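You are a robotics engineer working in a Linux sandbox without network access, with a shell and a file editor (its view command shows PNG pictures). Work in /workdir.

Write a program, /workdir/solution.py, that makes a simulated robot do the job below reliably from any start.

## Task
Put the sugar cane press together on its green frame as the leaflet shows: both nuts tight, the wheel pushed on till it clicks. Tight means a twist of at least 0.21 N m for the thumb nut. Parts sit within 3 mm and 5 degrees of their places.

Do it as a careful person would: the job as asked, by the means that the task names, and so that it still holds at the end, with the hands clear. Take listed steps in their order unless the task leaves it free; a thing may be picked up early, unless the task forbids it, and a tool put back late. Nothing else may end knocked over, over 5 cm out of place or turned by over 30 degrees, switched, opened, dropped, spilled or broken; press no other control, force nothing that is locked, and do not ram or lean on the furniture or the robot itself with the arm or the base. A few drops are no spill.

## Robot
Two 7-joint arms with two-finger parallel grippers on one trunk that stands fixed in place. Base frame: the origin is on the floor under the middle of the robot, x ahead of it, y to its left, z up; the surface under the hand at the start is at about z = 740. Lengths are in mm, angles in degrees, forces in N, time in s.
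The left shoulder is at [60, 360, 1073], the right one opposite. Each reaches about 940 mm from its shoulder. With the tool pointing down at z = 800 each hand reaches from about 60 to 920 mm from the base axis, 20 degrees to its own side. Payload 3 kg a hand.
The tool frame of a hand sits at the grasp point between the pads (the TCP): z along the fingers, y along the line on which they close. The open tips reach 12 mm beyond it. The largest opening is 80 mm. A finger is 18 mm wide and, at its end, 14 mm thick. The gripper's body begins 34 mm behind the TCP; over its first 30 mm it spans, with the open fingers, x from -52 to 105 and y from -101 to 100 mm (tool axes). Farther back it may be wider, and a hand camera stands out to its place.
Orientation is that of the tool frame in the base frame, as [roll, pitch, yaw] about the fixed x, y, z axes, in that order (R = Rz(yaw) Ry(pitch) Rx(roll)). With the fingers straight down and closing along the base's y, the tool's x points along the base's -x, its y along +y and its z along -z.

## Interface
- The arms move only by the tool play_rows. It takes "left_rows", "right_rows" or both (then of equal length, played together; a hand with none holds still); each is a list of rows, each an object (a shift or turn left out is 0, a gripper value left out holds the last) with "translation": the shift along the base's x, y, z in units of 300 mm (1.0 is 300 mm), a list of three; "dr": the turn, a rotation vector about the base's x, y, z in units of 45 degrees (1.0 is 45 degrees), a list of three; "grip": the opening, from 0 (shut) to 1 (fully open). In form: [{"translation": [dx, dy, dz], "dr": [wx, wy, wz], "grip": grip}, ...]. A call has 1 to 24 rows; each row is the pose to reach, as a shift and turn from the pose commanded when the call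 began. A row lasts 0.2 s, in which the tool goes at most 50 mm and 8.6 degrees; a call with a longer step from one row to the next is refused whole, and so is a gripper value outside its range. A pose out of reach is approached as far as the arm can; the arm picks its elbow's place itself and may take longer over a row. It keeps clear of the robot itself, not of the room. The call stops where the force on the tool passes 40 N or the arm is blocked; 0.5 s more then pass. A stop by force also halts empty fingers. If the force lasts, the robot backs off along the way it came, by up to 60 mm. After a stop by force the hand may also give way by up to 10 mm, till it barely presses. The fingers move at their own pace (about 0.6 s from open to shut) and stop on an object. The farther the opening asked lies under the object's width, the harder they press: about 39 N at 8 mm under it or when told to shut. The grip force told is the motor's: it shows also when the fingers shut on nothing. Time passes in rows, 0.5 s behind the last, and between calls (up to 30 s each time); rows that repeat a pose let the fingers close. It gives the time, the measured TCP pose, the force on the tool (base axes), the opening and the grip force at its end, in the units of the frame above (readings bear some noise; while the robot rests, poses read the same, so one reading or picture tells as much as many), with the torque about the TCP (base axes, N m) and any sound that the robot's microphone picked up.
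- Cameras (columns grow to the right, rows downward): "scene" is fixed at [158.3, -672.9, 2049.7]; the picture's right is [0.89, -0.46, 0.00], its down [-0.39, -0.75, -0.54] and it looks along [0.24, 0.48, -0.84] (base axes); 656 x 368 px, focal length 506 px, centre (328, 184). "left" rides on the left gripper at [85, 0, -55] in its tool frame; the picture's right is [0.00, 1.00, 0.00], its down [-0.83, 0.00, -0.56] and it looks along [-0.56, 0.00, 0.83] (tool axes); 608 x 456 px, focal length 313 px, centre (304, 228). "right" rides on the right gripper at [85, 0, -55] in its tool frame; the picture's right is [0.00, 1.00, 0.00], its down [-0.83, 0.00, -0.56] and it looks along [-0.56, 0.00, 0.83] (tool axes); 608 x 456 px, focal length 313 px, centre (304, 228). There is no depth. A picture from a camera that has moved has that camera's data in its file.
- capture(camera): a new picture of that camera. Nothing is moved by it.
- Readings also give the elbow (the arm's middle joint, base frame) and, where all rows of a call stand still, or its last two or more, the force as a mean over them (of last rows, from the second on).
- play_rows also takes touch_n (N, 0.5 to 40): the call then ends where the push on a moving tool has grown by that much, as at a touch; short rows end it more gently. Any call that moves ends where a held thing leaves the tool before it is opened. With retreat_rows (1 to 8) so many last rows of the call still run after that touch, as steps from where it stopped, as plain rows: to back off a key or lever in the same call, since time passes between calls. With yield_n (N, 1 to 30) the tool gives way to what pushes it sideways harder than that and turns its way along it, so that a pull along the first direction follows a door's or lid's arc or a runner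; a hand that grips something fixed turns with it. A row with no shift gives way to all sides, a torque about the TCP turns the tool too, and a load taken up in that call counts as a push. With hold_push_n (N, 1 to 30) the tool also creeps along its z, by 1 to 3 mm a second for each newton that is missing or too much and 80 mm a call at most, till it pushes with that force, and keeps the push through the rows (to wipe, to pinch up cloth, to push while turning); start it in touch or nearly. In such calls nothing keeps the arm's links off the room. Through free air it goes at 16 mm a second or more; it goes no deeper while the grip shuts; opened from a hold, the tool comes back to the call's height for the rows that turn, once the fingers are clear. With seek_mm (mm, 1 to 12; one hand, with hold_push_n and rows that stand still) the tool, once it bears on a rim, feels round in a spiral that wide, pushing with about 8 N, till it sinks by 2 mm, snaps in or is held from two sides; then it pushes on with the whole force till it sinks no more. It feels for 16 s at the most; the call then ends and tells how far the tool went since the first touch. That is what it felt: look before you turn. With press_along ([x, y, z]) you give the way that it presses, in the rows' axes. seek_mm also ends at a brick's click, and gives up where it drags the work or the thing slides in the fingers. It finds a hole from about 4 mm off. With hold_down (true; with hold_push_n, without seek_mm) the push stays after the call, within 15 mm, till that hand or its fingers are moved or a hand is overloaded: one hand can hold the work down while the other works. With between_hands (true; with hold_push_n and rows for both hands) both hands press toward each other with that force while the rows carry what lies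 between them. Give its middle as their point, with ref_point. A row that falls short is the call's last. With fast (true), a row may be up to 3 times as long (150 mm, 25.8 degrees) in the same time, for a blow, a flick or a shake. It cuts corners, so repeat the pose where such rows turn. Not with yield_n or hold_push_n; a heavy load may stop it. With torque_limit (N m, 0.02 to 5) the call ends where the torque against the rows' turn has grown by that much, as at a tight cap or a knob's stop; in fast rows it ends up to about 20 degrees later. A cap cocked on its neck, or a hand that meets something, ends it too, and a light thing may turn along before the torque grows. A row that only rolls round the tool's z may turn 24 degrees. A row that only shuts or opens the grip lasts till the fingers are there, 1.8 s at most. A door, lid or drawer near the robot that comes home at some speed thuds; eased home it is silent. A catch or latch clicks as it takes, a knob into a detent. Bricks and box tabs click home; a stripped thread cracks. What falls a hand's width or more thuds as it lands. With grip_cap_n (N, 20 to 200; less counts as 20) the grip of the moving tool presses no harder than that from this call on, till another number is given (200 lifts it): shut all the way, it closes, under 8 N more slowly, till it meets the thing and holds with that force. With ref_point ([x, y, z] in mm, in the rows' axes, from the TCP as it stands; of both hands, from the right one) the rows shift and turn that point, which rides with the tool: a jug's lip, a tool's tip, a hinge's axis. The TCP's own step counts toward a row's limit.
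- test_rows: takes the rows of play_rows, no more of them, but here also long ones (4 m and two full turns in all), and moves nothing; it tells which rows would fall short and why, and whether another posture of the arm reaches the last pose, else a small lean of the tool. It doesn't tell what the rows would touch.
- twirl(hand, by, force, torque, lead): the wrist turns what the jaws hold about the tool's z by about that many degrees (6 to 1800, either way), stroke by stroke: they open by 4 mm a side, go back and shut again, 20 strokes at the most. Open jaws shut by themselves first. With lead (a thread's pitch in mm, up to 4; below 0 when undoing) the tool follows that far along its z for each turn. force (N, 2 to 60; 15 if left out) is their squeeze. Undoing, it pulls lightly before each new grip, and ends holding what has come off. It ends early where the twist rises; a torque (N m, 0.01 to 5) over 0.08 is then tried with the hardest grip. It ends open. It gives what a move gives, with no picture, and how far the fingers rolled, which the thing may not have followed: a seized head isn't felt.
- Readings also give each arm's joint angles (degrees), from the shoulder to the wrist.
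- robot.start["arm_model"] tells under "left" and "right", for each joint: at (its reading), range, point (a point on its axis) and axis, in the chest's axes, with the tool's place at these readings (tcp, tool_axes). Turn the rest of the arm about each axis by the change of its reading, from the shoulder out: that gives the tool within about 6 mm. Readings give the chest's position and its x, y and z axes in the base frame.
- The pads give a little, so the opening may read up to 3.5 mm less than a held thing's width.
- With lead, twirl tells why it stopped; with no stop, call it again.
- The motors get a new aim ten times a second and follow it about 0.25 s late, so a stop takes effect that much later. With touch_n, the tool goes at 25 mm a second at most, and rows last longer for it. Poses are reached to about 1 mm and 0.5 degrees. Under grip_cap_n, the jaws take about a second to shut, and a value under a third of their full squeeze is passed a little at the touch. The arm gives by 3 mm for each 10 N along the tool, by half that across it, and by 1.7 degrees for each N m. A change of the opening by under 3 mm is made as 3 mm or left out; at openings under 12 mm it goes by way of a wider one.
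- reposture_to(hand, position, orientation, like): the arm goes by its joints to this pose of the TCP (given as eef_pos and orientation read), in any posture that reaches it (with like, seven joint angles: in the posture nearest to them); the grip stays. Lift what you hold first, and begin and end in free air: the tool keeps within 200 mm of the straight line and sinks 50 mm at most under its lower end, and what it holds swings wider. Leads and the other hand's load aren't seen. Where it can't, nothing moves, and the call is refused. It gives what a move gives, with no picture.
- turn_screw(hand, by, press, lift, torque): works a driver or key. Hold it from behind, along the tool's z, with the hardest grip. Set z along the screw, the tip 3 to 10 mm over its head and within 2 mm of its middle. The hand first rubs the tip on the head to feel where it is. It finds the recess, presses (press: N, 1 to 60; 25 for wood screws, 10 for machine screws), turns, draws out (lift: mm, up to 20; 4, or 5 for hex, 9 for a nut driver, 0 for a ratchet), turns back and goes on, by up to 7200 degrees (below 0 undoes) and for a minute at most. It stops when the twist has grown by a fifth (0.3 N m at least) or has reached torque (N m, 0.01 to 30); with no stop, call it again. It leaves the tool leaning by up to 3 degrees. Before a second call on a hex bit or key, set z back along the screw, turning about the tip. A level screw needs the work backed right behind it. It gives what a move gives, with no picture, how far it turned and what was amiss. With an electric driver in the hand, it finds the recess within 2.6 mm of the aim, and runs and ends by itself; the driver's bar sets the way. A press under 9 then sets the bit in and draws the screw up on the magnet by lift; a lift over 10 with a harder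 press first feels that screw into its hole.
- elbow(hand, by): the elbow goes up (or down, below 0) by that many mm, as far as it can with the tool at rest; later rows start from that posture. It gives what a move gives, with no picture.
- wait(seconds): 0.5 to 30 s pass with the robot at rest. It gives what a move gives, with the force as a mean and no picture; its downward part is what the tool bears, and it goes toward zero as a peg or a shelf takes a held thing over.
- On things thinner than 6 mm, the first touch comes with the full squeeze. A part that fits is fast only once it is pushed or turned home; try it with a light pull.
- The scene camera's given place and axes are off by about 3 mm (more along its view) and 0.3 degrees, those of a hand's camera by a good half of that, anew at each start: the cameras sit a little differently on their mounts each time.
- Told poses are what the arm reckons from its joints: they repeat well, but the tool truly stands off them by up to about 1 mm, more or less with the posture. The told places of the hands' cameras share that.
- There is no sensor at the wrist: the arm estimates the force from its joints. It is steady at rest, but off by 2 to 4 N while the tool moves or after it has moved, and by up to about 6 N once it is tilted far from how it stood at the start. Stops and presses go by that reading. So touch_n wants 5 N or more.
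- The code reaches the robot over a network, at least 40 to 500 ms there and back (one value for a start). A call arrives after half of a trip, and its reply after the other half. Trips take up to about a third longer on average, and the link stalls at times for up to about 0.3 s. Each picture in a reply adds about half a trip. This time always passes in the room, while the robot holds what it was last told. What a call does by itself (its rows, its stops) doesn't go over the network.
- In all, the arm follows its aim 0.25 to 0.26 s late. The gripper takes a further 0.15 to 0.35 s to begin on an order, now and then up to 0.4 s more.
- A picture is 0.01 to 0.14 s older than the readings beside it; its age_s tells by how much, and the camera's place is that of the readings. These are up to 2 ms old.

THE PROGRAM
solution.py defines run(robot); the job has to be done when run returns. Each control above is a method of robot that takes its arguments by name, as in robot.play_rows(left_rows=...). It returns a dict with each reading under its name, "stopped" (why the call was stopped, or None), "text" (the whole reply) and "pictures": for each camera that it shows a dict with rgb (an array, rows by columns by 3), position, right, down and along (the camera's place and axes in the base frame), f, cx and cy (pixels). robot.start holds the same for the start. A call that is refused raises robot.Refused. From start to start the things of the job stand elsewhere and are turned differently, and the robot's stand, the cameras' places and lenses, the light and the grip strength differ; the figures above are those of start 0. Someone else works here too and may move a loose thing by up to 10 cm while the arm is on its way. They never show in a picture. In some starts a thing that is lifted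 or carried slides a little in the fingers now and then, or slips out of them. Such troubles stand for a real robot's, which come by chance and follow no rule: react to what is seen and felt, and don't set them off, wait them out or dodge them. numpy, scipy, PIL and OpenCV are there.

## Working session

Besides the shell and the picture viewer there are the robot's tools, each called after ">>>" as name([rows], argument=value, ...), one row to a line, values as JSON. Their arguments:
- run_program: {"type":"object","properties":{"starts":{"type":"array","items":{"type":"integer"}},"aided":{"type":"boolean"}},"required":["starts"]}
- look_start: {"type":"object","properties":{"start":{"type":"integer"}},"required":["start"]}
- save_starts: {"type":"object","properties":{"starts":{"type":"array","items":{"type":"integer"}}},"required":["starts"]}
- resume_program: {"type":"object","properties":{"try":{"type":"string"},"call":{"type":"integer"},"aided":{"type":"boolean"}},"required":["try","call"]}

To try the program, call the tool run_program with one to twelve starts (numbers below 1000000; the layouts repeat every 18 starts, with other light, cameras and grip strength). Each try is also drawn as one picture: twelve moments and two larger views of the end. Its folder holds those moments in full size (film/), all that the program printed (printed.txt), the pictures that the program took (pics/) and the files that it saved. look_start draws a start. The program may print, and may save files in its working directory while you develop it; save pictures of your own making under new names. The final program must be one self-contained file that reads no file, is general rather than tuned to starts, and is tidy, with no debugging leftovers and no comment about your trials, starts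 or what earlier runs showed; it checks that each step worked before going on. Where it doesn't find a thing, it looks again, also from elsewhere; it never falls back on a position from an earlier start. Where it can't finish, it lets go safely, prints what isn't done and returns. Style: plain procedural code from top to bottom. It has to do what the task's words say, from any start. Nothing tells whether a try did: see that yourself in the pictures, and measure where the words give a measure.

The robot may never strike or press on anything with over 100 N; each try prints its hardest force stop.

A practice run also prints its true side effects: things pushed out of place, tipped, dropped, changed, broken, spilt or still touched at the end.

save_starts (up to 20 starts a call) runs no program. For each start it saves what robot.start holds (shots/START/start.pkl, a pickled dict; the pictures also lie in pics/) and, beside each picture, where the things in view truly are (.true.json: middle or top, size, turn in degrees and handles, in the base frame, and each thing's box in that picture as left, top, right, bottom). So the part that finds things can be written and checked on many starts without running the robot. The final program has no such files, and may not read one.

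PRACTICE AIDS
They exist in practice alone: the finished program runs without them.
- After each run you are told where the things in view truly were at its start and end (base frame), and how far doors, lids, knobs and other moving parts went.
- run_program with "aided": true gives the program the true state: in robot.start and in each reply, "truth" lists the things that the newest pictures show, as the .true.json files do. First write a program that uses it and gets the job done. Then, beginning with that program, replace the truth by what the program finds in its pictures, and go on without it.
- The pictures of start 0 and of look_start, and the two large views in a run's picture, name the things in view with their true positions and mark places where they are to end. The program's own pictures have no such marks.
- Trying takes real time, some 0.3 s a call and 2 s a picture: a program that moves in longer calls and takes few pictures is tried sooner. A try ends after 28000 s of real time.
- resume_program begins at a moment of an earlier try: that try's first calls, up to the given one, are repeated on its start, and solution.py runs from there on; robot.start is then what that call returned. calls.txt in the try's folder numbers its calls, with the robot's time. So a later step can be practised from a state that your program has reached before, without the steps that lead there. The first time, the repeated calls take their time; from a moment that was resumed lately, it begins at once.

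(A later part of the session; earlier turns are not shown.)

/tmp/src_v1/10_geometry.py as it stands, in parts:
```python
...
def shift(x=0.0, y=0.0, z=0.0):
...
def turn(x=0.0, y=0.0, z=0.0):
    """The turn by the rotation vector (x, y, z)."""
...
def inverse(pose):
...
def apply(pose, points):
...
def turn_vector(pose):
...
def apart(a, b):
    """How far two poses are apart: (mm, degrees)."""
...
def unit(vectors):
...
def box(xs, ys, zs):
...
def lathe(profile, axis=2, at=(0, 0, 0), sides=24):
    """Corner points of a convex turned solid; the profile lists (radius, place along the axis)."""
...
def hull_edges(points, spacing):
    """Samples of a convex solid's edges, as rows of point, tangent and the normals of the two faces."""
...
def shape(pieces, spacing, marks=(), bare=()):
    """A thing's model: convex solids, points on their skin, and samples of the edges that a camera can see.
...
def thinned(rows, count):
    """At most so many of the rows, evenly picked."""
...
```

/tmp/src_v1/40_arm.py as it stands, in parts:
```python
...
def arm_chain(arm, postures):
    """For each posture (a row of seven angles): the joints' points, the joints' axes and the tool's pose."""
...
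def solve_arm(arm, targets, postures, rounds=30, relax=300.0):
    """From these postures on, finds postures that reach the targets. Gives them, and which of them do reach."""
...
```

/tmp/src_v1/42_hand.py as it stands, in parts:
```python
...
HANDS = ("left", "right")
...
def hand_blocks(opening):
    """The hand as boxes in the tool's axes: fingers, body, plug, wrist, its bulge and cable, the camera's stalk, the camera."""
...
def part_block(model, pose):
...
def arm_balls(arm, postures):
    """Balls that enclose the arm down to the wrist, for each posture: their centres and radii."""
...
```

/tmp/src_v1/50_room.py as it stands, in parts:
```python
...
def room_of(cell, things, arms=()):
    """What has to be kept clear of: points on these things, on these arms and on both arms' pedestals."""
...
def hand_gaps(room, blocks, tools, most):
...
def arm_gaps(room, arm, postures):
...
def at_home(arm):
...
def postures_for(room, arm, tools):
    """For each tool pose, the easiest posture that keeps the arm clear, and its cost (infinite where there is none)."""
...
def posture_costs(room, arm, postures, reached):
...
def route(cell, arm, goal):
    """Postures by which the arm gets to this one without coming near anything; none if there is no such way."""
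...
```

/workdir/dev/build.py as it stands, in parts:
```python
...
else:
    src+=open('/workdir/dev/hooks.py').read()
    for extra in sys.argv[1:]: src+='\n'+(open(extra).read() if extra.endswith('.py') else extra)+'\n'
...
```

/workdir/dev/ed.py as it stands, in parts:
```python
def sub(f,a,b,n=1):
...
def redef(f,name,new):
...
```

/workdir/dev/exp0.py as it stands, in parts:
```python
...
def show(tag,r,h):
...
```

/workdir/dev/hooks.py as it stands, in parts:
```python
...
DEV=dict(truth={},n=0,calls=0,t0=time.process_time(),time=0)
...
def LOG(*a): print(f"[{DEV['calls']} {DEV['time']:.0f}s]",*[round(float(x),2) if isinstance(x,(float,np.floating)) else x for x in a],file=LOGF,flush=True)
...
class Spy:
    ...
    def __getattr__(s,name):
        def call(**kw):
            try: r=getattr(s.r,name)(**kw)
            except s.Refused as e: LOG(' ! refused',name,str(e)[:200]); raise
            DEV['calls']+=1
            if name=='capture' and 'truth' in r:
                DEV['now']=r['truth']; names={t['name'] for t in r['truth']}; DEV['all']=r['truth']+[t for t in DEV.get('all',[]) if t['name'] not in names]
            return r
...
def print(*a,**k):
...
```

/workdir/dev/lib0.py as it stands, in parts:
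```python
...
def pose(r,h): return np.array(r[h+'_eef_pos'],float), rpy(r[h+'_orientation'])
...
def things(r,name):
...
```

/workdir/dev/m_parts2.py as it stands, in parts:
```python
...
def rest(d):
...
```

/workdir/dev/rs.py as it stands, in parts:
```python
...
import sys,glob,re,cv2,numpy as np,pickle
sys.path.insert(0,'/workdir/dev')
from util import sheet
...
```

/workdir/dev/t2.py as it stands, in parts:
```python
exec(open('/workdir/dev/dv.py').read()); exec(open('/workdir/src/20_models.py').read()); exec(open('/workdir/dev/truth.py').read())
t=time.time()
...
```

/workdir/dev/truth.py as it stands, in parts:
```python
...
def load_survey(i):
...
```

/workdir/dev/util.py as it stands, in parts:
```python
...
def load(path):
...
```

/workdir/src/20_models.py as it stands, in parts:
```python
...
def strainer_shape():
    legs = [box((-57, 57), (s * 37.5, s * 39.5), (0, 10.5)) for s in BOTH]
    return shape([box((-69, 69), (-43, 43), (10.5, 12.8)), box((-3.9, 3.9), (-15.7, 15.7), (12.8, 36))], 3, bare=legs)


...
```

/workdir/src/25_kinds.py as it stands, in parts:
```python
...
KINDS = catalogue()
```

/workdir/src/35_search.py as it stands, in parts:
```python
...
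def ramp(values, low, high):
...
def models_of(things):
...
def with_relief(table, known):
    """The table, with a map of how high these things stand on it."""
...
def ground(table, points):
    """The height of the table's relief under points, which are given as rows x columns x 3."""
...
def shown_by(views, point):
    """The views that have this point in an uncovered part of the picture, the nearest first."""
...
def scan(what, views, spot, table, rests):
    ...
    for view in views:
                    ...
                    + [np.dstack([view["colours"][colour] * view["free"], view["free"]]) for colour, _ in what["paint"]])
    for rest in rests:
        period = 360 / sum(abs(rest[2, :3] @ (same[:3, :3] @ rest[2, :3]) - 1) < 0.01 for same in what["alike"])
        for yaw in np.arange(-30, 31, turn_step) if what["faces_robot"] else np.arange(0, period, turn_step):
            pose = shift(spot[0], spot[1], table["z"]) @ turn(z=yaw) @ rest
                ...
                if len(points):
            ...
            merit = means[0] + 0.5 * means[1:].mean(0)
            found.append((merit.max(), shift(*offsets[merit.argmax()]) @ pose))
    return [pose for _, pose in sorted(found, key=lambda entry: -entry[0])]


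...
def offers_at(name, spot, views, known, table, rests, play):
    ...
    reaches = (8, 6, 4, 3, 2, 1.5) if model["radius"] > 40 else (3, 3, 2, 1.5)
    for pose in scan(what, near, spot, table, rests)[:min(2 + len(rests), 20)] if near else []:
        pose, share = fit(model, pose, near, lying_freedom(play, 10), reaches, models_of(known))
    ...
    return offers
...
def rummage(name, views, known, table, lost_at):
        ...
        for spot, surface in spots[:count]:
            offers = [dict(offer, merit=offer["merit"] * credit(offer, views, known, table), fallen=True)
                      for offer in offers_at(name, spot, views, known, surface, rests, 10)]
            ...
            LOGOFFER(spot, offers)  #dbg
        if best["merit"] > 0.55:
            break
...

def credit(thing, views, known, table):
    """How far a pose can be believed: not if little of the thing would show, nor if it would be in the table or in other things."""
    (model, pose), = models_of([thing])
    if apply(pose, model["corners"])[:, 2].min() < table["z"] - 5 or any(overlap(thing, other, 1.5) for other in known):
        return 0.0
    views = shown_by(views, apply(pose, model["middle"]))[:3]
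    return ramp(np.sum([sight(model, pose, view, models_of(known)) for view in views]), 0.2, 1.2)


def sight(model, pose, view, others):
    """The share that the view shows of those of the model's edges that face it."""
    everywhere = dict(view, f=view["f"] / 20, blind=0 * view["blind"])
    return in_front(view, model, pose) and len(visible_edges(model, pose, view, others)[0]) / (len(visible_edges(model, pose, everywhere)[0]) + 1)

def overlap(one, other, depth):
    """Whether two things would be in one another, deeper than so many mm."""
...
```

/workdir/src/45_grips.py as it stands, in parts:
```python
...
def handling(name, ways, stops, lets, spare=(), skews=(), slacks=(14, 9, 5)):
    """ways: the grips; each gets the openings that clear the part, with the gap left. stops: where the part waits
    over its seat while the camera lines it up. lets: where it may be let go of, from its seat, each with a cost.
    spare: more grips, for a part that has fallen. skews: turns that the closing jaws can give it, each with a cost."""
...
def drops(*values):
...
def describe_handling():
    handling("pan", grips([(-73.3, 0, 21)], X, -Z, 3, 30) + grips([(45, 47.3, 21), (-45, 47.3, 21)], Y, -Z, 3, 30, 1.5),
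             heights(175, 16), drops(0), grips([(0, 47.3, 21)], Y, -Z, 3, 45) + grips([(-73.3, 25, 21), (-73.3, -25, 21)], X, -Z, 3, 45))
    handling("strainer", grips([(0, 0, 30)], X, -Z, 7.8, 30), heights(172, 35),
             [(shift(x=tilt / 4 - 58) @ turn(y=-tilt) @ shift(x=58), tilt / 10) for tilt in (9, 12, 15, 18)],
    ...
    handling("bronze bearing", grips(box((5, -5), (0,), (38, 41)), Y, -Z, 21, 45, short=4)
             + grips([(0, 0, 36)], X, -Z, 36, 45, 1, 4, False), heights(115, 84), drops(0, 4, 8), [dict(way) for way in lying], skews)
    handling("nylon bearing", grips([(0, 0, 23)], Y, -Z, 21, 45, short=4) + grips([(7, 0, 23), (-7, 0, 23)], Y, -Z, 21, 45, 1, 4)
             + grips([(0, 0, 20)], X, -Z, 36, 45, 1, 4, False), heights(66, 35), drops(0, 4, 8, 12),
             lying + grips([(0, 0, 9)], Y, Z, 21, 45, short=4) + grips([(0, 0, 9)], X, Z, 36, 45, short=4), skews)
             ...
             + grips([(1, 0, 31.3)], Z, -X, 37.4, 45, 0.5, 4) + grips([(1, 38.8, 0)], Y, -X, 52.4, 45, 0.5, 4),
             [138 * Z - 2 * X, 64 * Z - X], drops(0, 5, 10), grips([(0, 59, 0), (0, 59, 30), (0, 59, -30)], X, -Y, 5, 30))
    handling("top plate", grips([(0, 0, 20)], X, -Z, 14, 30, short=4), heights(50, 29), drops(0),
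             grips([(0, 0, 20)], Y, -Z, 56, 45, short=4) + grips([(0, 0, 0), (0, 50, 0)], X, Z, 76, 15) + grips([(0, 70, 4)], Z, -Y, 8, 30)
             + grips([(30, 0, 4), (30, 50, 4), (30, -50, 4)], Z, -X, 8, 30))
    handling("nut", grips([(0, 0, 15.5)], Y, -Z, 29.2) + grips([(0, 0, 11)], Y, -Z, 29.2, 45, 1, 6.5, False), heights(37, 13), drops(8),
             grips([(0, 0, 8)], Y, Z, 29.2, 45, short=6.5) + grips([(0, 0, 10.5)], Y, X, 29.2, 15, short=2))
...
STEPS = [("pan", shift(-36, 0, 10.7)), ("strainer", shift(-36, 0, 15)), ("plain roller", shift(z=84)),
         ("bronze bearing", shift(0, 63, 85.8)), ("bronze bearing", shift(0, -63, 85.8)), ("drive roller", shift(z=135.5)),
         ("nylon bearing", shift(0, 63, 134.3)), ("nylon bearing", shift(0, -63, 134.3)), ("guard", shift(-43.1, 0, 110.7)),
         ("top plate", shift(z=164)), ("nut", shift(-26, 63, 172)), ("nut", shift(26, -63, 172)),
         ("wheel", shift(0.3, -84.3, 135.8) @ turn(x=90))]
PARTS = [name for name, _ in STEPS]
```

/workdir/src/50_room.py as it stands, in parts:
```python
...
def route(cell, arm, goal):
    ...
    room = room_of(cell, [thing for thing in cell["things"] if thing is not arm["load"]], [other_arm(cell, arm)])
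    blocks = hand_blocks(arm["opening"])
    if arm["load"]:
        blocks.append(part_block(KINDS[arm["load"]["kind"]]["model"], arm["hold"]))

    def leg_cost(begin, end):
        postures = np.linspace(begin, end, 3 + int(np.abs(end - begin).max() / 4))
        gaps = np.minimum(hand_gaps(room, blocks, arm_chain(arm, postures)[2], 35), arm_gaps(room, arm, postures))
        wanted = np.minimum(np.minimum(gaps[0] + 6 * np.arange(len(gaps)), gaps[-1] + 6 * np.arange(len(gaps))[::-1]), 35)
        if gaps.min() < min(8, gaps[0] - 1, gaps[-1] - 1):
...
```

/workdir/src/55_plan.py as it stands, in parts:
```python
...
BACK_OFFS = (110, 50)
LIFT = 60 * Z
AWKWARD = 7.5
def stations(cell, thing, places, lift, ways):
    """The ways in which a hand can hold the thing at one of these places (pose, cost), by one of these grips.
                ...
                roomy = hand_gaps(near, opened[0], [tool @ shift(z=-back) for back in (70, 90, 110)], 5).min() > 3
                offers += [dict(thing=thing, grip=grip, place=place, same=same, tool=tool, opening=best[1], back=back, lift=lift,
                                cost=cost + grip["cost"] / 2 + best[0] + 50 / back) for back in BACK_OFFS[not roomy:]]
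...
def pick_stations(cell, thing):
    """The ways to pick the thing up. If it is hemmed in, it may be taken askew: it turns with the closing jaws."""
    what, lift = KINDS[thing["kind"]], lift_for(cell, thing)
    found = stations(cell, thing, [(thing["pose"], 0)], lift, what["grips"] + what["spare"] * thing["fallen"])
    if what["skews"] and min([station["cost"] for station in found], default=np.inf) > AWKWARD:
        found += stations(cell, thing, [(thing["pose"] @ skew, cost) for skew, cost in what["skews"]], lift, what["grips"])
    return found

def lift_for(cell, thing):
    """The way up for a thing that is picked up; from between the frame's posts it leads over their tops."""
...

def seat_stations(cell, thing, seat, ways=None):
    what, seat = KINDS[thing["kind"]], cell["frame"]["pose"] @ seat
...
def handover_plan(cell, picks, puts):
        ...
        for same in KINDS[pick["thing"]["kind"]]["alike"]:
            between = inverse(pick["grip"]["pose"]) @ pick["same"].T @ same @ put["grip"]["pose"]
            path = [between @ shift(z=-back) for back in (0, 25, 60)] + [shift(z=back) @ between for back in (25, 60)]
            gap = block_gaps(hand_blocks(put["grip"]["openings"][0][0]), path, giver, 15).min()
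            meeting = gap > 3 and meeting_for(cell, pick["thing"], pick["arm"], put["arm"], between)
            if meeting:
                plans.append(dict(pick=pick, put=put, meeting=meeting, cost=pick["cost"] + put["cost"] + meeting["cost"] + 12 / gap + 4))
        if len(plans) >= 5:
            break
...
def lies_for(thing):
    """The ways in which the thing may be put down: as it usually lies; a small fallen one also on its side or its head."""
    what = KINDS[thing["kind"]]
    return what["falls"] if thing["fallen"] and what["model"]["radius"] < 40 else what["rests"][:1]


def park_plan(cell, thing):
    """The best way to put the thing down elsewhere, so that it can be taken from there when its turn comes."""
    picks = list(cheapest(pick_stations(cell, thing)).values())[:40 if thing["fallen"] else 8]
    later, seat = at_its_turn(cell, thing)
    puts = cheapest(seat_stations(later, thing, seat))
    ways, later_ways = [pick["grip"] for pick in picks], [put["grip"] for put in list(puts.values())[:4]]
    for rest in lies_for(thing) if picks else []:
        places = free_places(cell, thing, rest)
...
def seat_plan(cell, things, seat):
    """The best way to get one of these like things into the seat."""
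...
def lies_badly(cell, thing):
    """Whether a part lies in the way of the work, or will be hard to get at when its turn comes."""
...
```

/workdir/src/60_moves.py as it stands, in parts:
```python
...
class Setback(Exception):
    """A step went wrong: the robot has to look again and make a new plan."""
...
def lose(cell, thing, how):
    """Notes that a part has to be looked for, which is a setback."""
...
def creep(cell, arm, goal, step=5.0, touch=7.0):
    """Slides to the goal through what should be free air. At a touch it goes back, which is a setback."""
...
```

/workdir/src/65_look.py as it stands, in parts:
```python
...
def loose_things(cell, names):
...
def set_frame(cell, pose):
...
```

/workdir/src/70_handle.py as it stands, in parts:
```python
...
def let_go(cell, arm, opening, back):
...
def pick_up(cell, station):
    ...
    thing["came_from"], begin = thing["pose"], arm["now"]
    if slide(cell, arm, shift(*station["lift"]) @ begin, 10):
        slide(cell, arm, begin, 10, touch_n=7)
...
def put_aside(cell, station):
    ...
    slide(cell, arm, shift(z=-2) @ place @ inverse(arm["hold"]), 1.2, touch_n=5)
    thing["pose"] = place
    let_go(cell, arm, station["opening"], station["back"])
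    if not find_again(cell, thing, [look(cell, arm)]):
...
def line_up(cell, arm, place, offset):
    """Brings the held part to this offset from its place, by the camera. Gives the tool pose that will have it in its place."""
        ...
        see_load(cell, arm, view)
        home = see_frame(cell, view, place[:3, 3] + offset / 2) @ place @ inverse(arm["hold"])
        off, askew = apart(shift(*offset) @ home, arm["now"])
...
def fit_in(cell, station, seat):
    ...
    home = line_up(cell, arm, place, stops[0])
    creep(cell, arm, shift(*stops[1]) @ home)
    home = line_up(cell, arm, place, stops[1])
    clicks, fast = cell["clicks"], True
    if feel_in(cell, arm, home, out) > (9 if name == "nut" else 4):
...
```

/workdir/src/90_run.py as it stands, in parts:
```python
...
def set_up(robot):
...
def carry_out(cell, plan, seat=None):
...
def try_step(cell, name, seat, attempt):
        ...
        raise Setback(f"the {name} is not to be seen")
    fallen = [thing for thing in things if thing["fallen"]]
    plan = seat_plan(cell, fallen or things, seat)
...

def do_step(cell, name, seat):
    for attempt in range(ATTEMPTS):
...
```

View /tmp/a.png

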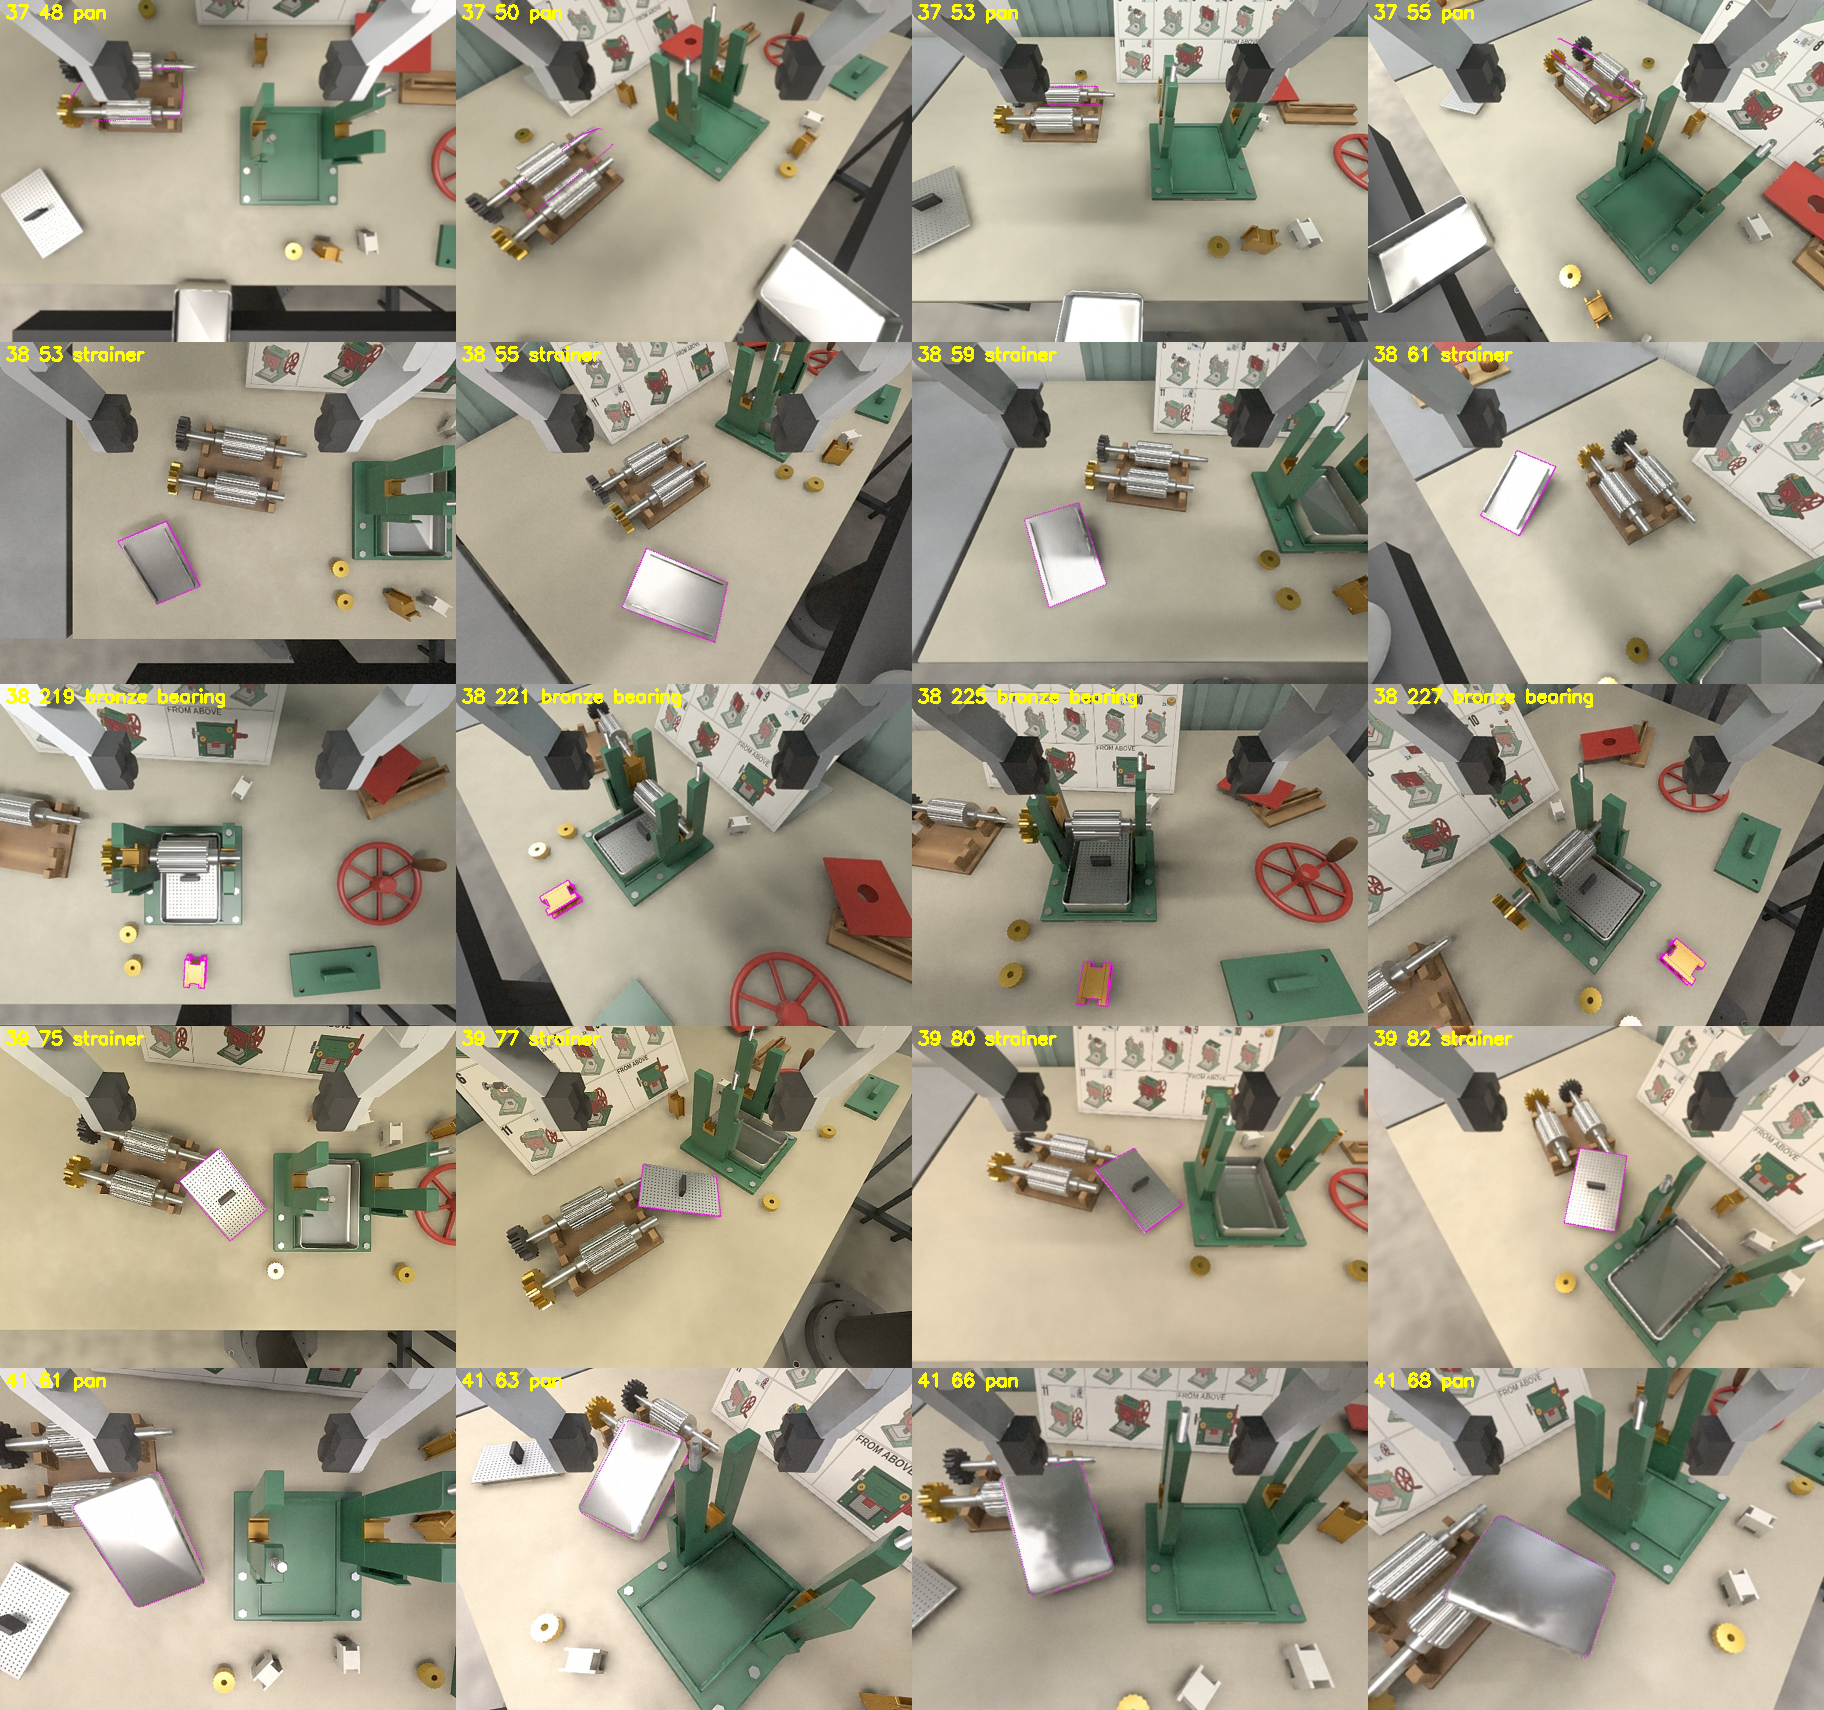

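```bash
cd /workdir; cat > /tmp/e3.py <<'E'
import sys; sys.path.insert(0,'/workdir/dev')
from ed import *
redef('src/42_hand.py','part_block','''
def part_blocks(model, pose):
    """Boxes that enclose a part with this pose."""
    bounds = [(points.min(0), points.max(0)) for points in (model["pieces"] if len(model["pieces"]) < 9 else [model["corners"]])]
    return [(pose @ shift(*(low + high) / 2), (high - low) / 2) for low, high in bounds]
''')
R='src/50_room.py'
sub(R,'''    blocks = hand_blocks(arm["opening"])
    if arm["load"]:
        blocks.append(part_block(KINDS[arm["load"]["kind"]]["model"], arm["hold"]))

    def leg_cost''','''    blocks = hand_blocks(arm["opening"])
    if arm["load"]:
        blocks += part_blocks(KINDS[arm["load"]["kind"]]["model"], arm["hold"])
        postures = low_route(cell, arm, goal, room, blocks)
        if postures:
            return postures

    def leg_cost''')
open('/workdir/'+R,'a').write('''

def whole_turn(arm, goal):
    """The turn vector that takes the tool to its pose in this posture, the way round that the joints go."""
    tools = arm_chain(arm, np.linspace(arm["posture"], goal, 12))[2]
    spin = turn_vector(tools[-1] @ inverse(arm["now"]))
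    same_way = spin @ sum(turn_vector(after @ inverse(before)) for before, after in zip(tools, tools[1:])) >= 0
    return spin if same_way or np.linalg.norm(spin) < 60 else spin - 360 * unit(spin)


def marks_between(one, other, spacing):
    return np.linspace(one, other, 2 + int(np.linalg.norm(other - one) / spacing))


def tools_at(carry, marks):
    """The tool's poses at marks of a carry. A mark is the place of the load's middle and the degrees turned so far."""
    return np.array([shift(*mark[:3]) @ turn(*mark[3] * carry["axis"]) @ carry["tool"] for mark in marks])


def lowest_at(carry, angle):
    """How far the load reaches below its middle when it has turned so far."""
    return -(carry["corners"] @ turn(*angle * carry["axis"])[2, :3]).min()


def fall_risk(carry, one, other):
    """A measure of the harm that a fall could do on this leg: it grows with the height, and over things or the table's edge."""
    marks, table = marks_between(one, other, 25), carry["table"]
    heights = marks[:, 2] - table["z"] - np.linspace(lowest_at(carry, one[3]), lowest_at(carry, other[3]), len(marks))
    below = marks[:, None, :3] + carry["shadow"]
    crowded = ((ground(table, below) > table["z"] + 5) | (below[..., 0] < table["low"][0] + 20)).mean(1)
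    return np.linalg.norm(other - one) * np.mean((1 + (heights / 50) ** 2) * (1 + 4 * crowded))


def low_route(cell, arm, goal, room, blocks):
    """Postures that carry the load low and over the bare table, and raise it only where it has to go up; none if it can't be done."""
    model, held = KINDS[arm["load"]["kind"]]["model"], arm["now"] @ arm["hold"]
    spin, middle = whole_turn(arm, goal), apply(held, model["middle"])
    begin, end = np.r_[middle, 0], np.r_[apply(arm_chain(arm, goal[None])[2][0] @ arm["hold"], model["middle"]), np.linalg.norm(spin)]
    carry = dict(axis=unit(spin), tool=shift(*-middle) @ arm["now"], corners=apply(held, model["corners"]) - middle,
                 shadow=lathe([(0.4 * model["radius"], 0), (model["radius"] + 20, 0)], sides=8),
                 table=with_relief(cell["table"], [thing for thing in cell["things"] if thing is not arm["load"]]))
    steps, paths, risks, clear = (0, 60, -60, 110, -110, 160, -160, 220, -220, 290, -290), [], {}, {}
    for via, height, angle in itertools.product([begin[:3], *end[:3] + box(steps, steps, (0,))], (25, 45, 65, 85, 120, 160, 205), (0, end[3])):
        first, second = (cell["table"]["z"] + height + lowest_at(carry, turned) for turned in (0, angle))
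        path = [(*begin,), (*begin[:2], first, 0), (*via[:2], second, angle), (*via[:2], *end[2:]), (*end,)]
        paths.append(list(zip(path, path[1:])))
    for leg in {leg for path in paths for leg in path}:
        risks[leg] = fall_risk(carry, *np.array(leg))
    at_ends = (hand_gaps(room, blocks, tools_at(carry, [begin, end]), 13) - 1).clip(None, 12)
    for path in sorted(paths, key=lambda path: sum(risks[leg] for leg in path)):
        for k in (3, 0, 2, 1):
            if path[k] not in clear and all(clear.get(leg, True) for leg in path):
                marks = marks_between(*np.array(path[k]), 14)
                needs = np.minimum(*(gap + (np.linalg.norm(marks - mark, axis=1) - 60).clip(0) / 8 for gap, mark in zip(at_ends, (begin, end))))
                clear[path[k]] = all(hand_gaps(room, blocks, tools_at(carry, [mark]), 13)[0] >= min(need, 12) for mark, need in zip(marks, needs))
        postures = all(clear.get(leg) for leg in path) and postures_along(room, arm, goal, carry, np.array(path))
        if postures:
            return postures
    return []


def postures_along(room, arm, goal, carry, legs):
    """Postures at short steps along the legs of a carry, if the arm can go through them smoothly and keep clear."""
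    marks = np.vstack([legs[0, 0], *(marks_between(one * (1, 1, 1, 2), other * (1, 1, 1, 2), 90)[1:] / (1, 1, 1, 2)
                                     for one, other in legs if np.linalg.norm(other - one) > 6)])
    tools = tools_at(carry, marks)
    gone = np.cumsum(np.r_[0, np.linalg.norm(np.diff(marks, axis=0) * (1, 1, 1, 6), axis=1)])
    seeds = arm["posture"] + gone[:, None] / max(gone[-1], 1) * (goal - arm["posture"])
    postures, reached = solve_arm(arm, tools, seeds, 15, 0)
    postures[0], postures[-1] = arm["posture"], goal
    halfway = arm_chain(arm, (postures[1:] + postures[:-1]) / 2)[2]
    strays = [apart(tool, due)[0] for tool, due in zip(halfway, tools_at(carry, (marks[1:] + marks[:-1]) / 2))]
    smooth = reached[1:-1].all() and max(strays, default=0) < 7 and arm_gaps(room, arm, postures)[1:-1].min(initial=99) > 10
    return list(postures[1:]) or [goal] if smooth else []
''')
P='src/55_plan.py'
sub(P,'LIFT = 60 * Z','LIFT = 35 * Z')
s=open('/workdir/'+P).read(); a=s.index('def lift_for'); b=s.index('def seat_stations'); open('/workdir/'+P,'w').write(s[:a]+s[b:])
sub(P,'''    what, lift = KINDS[thing["kind"]], lift_for(cell, thing)
    found = stations(cell, thing, [(thing["pose"], 0)], lift,''','''    what = KINDS[thing["kind"]]
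    found = stations(cell, thing, [(thing["pose"], 0)], LIFT,''')
sub(P,'for skew, cost in what["skews"]], lift,','for skew, cost in what["skews"]], LIFT,')
sub(P,'back=back, lift=lift,','back=back,')
sub(P,'pick["same"].T @ same','inverse(pick["same"]) @ same')
sub(P,'meeting_for(cell, pick["thing"], pick["arm"], put["arm"], between)','meeting_for(cell, pick, put["arm"], between)')
sub(P,'if len(plans) >= 5:','if len(plans) >= 4:')
redef(P,'meeting_for','''
def meeting_for(cell, pick, taker, between):
    """Where two hands can meet, as low as may be, if the taker's tool stands like this to the giver's."""
    thing, giver = pick["thing"], pick["arm"]
    left, right = (Z, between[:3, 2])[::giver["side"]]
    across = unit(right - left + 1e-3 * X)
    up = unit(np.cross(np.cross(across, -left - right + 1e-3 * (X + Y)), across))
    level = np.eye(4)
    level[:3, :3] = np.cross(across, up), across, up
    spots = apply(cell["frame"]["pose"], box((-160, -20, 120), (-320, -210, 0, 210, 320), (130, 200, 270, 340)))
    gives = np.array([shift(*spot) @ turn(*angles) @ level for spot in spots for angles in box((0, 30, -30), (0, -35), (0,))])
    room = room_of(cell, [other for other in cell["things"] if other is not thing])
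    blocks = [(tool @ shift(z=-back) @ pose, half) for tool in (np.eye(4), between) for back in (0, 90) for pose, half in hand_blocks(50)[4:]]
    gives = gives[hand_gaps(room, blocks + part_blocks(KINDS[thing["kind"]]["model"], inverse(pick["grip"]["pose"])), gives, 30) > 25]
    (give, give_costs), (take, take_costs) = postures_for(room, giver, gives), postures_for(room, taker, gives @ between)
    (ones, radii), (others, _) = arm_balls(giver, give), arm_balls(taker, take)
    gaps = (np.linalg.norm(ones[:, :, None] - others[:, None], axis=3) - radii - radii[:, None]).min((1, 2))
    backed, reached = solve_arm(taker, gives @ between @ shift(z=-BACK_OFFS[0]), take, 12, 100)
    detours = np.linalg.norm(gives[:, :2, 3] - thing["pose"][:2, 3], axis=1) / 250 + (gives[:, 2, 3] - cell["table"]["z"]) / 50
    costs = give_costs + take_costs + posture_costs(room, taker, backed, reached) / 4 + 60 / gaps.clip(25) + detours
    k = np.where(gaps > 25, costs, np.inf).argmin()
    return dict(cost=costs[k], give=give[k], backed=backed[k], between=between) if gaps[k] > 25 and costs[k] < np.inf else None
''')
G='src/45_grips.py'
sub(G,'heights(175, 16), drops(0)','[52 * Z - 100 * X, *heights(52, 16)], drops(0)')
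sub(G,'heights(172, 35),','[48 * Z - 100 * X, 35 * Z],')
sub(G,'heights(115, 84)','heights(113, 83)')
sub(G,'heights(66, 35)','heights(65, 34)')
sub(G,'[138 * Z - 2 * X, 64 * Z - X]','[72 * Z - 15 * X, 64 * Z - X]')
sub(G,'heights(50, 29)','heights(38, 29)')
sub(G,'heights(37, 13)','heights(22, 13)')
sub(G,'''stops: where the part waits
    over its seat while the camera lines it up.''','''stops: the way that it comes
    to its seat; at the first and the last the camera lines it up.''')
H='src/70_handle.py'
sub(H,'shift(*station["lift"]) @ begin, 10)','shift(*LIFT) @ begin, 8)')
sub(H,'''    creep(cell, arm, shift(*stops[1]) @ home)
    home = line_up(cell, arm, place, stops[1])
''','''    for stop in stops[1:]:
        creep(cell, arm, shift(*stop) @ home)
    home = line_up(cell, arm, place, stops[-1])
''')
sub(H,'place[:3, 3] + offset / 2)','place[:3, 3] + offset * (0, 0.5, 0.5))')
S='src/35_search.py'
sub(S,'''    for rest in rests:
        period =''','''    for rest in rests:
        tries = []
        period =''')
sub(S,'''            found.append((merit.max(), shift(*offsets[merit.argmax()]) @ pose))
''','''            tries.append((merit.max(), shift(*offsets[merit.argmax()]) @ pose))
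        found += sorted(tries, key=lambda entry: -entry[0])[:3 if len(rests) < 12 else 1]
''')
sub(S,'[:min(2 + len(rests), 20)]','[:min(3 * len(rests), 20)]')
sub(S,'credit(offer, views, known, table)','credit(offer, views, known, heaped)')
sub(S,'if best["merit"] > 0.55:','if best["merit"] > 0.6:')
redef(S,'credit','''
def credit(thing, views, known, table):
    """How far a pose can be believed: not if the thing would float or be inside something; less if it would be
    upside down, or if little of it would show."""
    (model, pose), = models_of([thing])
    skin = apply(pose, model["skin"])
    sunk, afloat = table["z"] - skin[:, 2].min(), (skin[:, 2] - ground(table, thinned(skin, len(skin))[None])[0]).min()
    if sunk > 4 or afloat > 5 or any(overlap(thing, other, 1.5) for other in known):
        return 0.0
    upright = max(rest[2, :3] @ same[:3, :3] @ pose[2, :3] for rest in KINDS[thing["kind"]]["rests"] for same in KINDS[thing["kind"]]["alike"])
    shown = sum(sight(model, pose, view, models_of(known)) for view in shown_by(views, apply(pose, model["middle"]))[:3])
    return (0.9 + 0.1 * upright) * ramp(np.float64(shown), 0.4, 1.5)
''')
sub(S,'thinned(skin, len(skin))[None]','skin[None]')
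sub('src/20_models.py','''    return shape([box((-69, 69), (-43, 43), (10.5, 12.8)), box((-3.9, 3.9), (-15.7, 15.7), (12.8, 36))], 3, bare=legs)''',
'''    tab = box((-3.9, 3.9), (-15.7, 15.7), (12.8, 36))
    return shape([box((-69, 69), (-43, 43), (10.5, 12.8)), tab], 3, [hull_edges(tab, 2)], legs)''')
U='src/90_run.py'
s=open('/workdir/'+U).read(); a=s.index('    fallen = [thing for thing in things'); b=s.index('def do_step')
s=s[:a]+'''    things = [thing for thing in things if thing["fallen"]] or things
    plan = seat_plan(cell, things, seat)
    righting = things[0]["fallen"] and (not plan or "meeting" in plan) and name != "guard" and park_plan(cell, things[0], 1)
    if plan and not righting:
        return carry_out(cell, plan, seat)
    for thing in sorted(loose_things(cell, PARTS), key=lambda thing: apart(thing["pose"], things[0]["pose"])[0])[:3]:
        plan = righting or park_plan(cell, thing)
        if plan:
            carry_out(cell, plan)
            raise Setback(f"the {name} could not be fitted from where it lay")
    lose(cell, things[0], "is out of reach")


'''+s[b:]
open('/workdir/'+U,'w').write(s)
sub(P,'def park_plan(cell, thing):','def park_plan(cell, thing, lies=4):')
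sub(P,'''so that it can be taken from there when its turn comes."""
    picks''','''so that it can be taken from there when its turn comes.
    So many of the ways in which it can lie are tried."""
    picks''')
sub(P,'for rest in lies_for(thing) if picks else []:','for rest in lies_for(thing)[:lies] if picks else []:')
H='src/70_handle.py'
sub(H,'''    thing["pose"] = place
    let_go(cell, arm, station["opening"], station["back"])''','''    thing.update(pose=place, fallen=place[2, :3] @ KINDS[thing["kind"]]["rests"][0][2, :3] < 0.9 and thing["fallen"])
    let_go(cell, arm, station["opening"], station["back"])''')
sub('dev/hooks.py',"""            except s.Refused as e: LOG(' ! refused',name,str(e)[:200]); raise""","""            except s.Refused as e:
                LOG(' ! refused',name,str(e)[:60],{k:np.round(v).tolist() if k!='hand' else v for k,v in kw.items() if 'rows' not in k},'at',{h:np.round(DEV['r'][h+'_joint angles']).tolist() for h in HANDS}); raise
            if name!='capture': DEV['r']=r""")
E
python /tmp/e3.py && python dev/build.py && cat > dev/t_plan.py <<'E'
exec(open('/workdir/dev/dv2.py').read())
def mkcell(i):
    d=load_survey(i); things=[dict(t,seated=False,fallen=False) for t in pickle.load(open(f'/workdir/dev/known{i}.pkl','rb'))]; F=things[0]['pose']; things[0]['seated']=True
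    st=dict(d['start'])
    class R: start=st
    global find_mount_error
    find_mount_error=lambda p: np.eye(4)
    cell=set_up(R); cell.update(things=things,frame=things[0]); set_frame(cell,F)
    for a in cell['arms'].values(): a.update(at_home(a))
    return cell
def desc(s):
    return f"{s['arm']['hand'][0]}#{s['grip']['number']} c{s['cost']:.1f} t{np.degrees(np.arccos(-s['tool'][2,2].clip(-1,1))):.0f}"
def pdesc(p): return 'NONE' if not p else desc(p['pick'])+(f" HAND{p['meeting']['cost']:.1f} " if 'meeting' in p else ' > ')+desc(p['put'])
_low=low_route
def low_route(*a):
    r=_low(*a); LOW[0]=bool(r); return r
LOW=[0]
def carry(cell,arm,q0,q1,thing,grip):
    t0=time.time(); arm.update(posture=q0,now=arm_chain(arm,q0[None])[2][0],load=thing,hold=inverse(grip['pose']),opening=grip['width'])
    qs=route(cell,arm,q1); hold=arm['hold']; arm.update(at_home(arm),load=None)
    if not qs: return 'NOWAY'
    qs=[q0]+qs; path=np.vstack([np.linspace(a,b,10) for a,b in zip(qs,qs[1:])]); T=arm_chain(arm,path)[2]@hold; m=KINDS[thing['kind']]['model']
    h=np.array([apply(t,m['corners'])[:,2].min() for t in T])-cell['table']['z']; ds=np.linalg.norm(np.diff([apply(t,m['middle']) for t in T],axis=0),axis=1)
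    return f"{'' if LOW[0] else 'OLD '}n{len(qs)-1} L{ds.sum():.0f} hi{ds[h[1:]>100].sum():.0f} max{h.max():.0f} {time.time()-t0:.0f}s"
def carries(cell,p):
    a,b=p['pick'],p['put']; t=a['thing']
    if 'meeting' not in p: return carry(cell,a['arm'],a['lifted'],b['lifted'],t,a['grip'])
    m=p['meeting']; G=arm_chain(a['arm'],m['give'][None])[2][0]; take=solve_arm(b['arm'],(G@m['between'])[None],m['backed'][None])[0][0]
    return carry(cell,a['arm'],a['lifted'],m['give'],t,a['grip'])+f" @{apply(inverse(cell['frame']['pose']),G[:3,3]).round()} "+carry(cell,b['arm'],take,b['lifted'],t,b['grip'])
if __name__=='__main__':
  for i in map(int,sys.argv[1:]):
    cell=mkcell(i); out=[]; T0=time.time(); F=cell['frame']['pose']
    bad=[t for t in cell['things'] if t['kind'] in PARTS and lies_badly(cell,t)]; T1=time.time()
    for k,(name,seat) in enumerate(STEPS):
        for t in list(bad):
            p=park_plan(cell,t)
            if p:
                out.append(f"PARK{k} {t['kind'][:6]} {pdesc(p)} {carries(cell,p)}"); bad=[b for b in bad if b is not t]; t['pose']=p['put']['place']
        loose=[t for t in cell['things'] if t['kind']==name and not t.get('seated')]
        p=seat_plan(cell,loose,seat)
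        if not p:
            for t in sorted([t for t in cell['things'] if t['kind'] in PARTS and not t.get('seated')],key=lambda t:np.linalg.norm(t['pose'][:2,3]-loose[0]['pose'][:2,3]))[:3]:
                q=park_plan(cell,t)
                if q: out.append(f"CLEAR {t['kind'][:6]} {pdesc(q)} {carries(cell,q)}"); t['pose']=q['put']['place']; p=seat_plan(cell,loose,seat); break
        thing=p['pick']['thing'] if p else loose[0]; bad=[b for b in bad if b is not thing]
        c=carries(cell,p) if p else ''
        if os.environ.get('ALL') or not p or 'meeting' in p or p['pick']['cost']>7 or p['put']['cost']>(12 if 'nyl' in name else 7) or 'OLD' in c or 'NOWAY' in c or (k<2 and int(c.split('max')[1].split()[0])>100): out.append(f'{name[:6]} {pdesc(p)} {c}')
        thing.update(seated=True,pose=F@seat)
    print(i,f'{T1-T0:.0f}+{time.time()-T1:.0f}s',('\n   ' if os.environ.get('ALL') else ' | ').join(out),flush=True)
E
(ALL=1 python dev/t_plan.py 1 > /tmp/o1 2>&1 &); ALL=1 python dev/t_plan.py 2; sleep 5; cat /tmp/o1
```

```text
1881 lines
2 40+74s PARK0 nylon  r#26 c8.3 t30 > r#26 c6.9 t30 n5 L177 hi0 max35 0s
   pan r#7 c2.8 t0 > r#7 c4.2 t0 n4 L241 hi0 max65 0s
   strain l#2 c3.2 t0 > l#2 c4.4 t18 n8 L436 hi0 max64 0s
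   plain  l#2 c2.5 t15 > l#2 c1.9 t45 OLD n2 L728 hi677 max345 1s
   bronze l#17 c2.1 t0 > l#17 c2.8 t0 n10 L504 hi259 max205 1s
   bronze r#17 c2.3 t0 > r#17 c2.8 t0 n10 L472 hi215 max203 1s
   drive  l#2 c1.7 t15 > l#2 c1.7 t30 n7 L478 hi425 max205 1s
   nylon  r#10 c1.7 t0 > r#10 c6.1 t0 n8 L501 hi438 max211 1s
   nylon  r#18 c2.5 t15 > r#18 c5.3 t15 n8 L504 hi273 max213 1s
   guard r#94 c2.6 t5 HAND4.4 l#2 c4.0 t0 n4 L149 hi0 max89 0s @[ 120. -320.  130.] n7 L434 hi205 max144 1s
   top pl l#2 c3.3 t0 > l#2 c2.2 t0 n8 L498 hi299 max202 1s
   nut l#0 c2.9 t0 > l#0 c2.5 t0 n6 L372 hi231 max203 0s
   nut r#0 c3.1 t0 > r#0 c2.5 t0 n10 L695 hi352 max205 2s
   wheel r#4 c2.3 t0 > r#4 c2.3 t90 n10 L592 hi322 max160 9s
1 38+68s PARK0 nut l#6 c3.6 t15 > l#6 c8.7 t15 n6 L371 hi0 max65 1s
   pan l#2 c2.3 t0 > l#2 c2.3 t0 n6 L297 hi0 max63 0s
   strain l#2 c3.2 t0 > l#2 c4.4 t18 n9 L509 hi0 max64 1s
   plain  l#2 c2.2 t15 > l#2 c1.8 t45 OLD n3 L708 hi663 max345 1s
   bronze l#17 c2.1 t0 > l#17 c2.8 t0 n9 L315 hi215 max203 1s
   bronze r#17 c2.3 t0 > r#17 c2.8 t0 n8 L472 hi231 max204 0s
   drive  l#2 c1.7 t15 > l#2 c1.7 t30 n7 L470 hi416 max205 1s
   nylon  r#18 c2.7 t15 > r#18 c5.5 t15 n10 L680 hi314 max211 1s
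   nylon  r#23 c3.0 t15 > r#23 c5.4 t15 n7 L373 hi224 max211 1s
   guard r#94 c2.6 t1 HAND4.7 l#2 c4.0 t0 n6 L233 hi0 max89 1s @[ 120. -320.  130.] n7 L434 hi205 max144 1s
   top pl l#7 c4.1 t0 > l#7 c2.2 t0 n9 L574 hi299 max202 1s
   nut l#1 c2.7 t0 > l#1 c2.5 t0 n8 L515 hi264 max204 1s
   nut l#0 c2.9 t0 > l#0 c2.8 t0 n8 L577 hi514 max202 1s
   wheel r#4 c2.3 t0 > r#4 c2.3 t90 n10 L648 hi367 max160 9s
```

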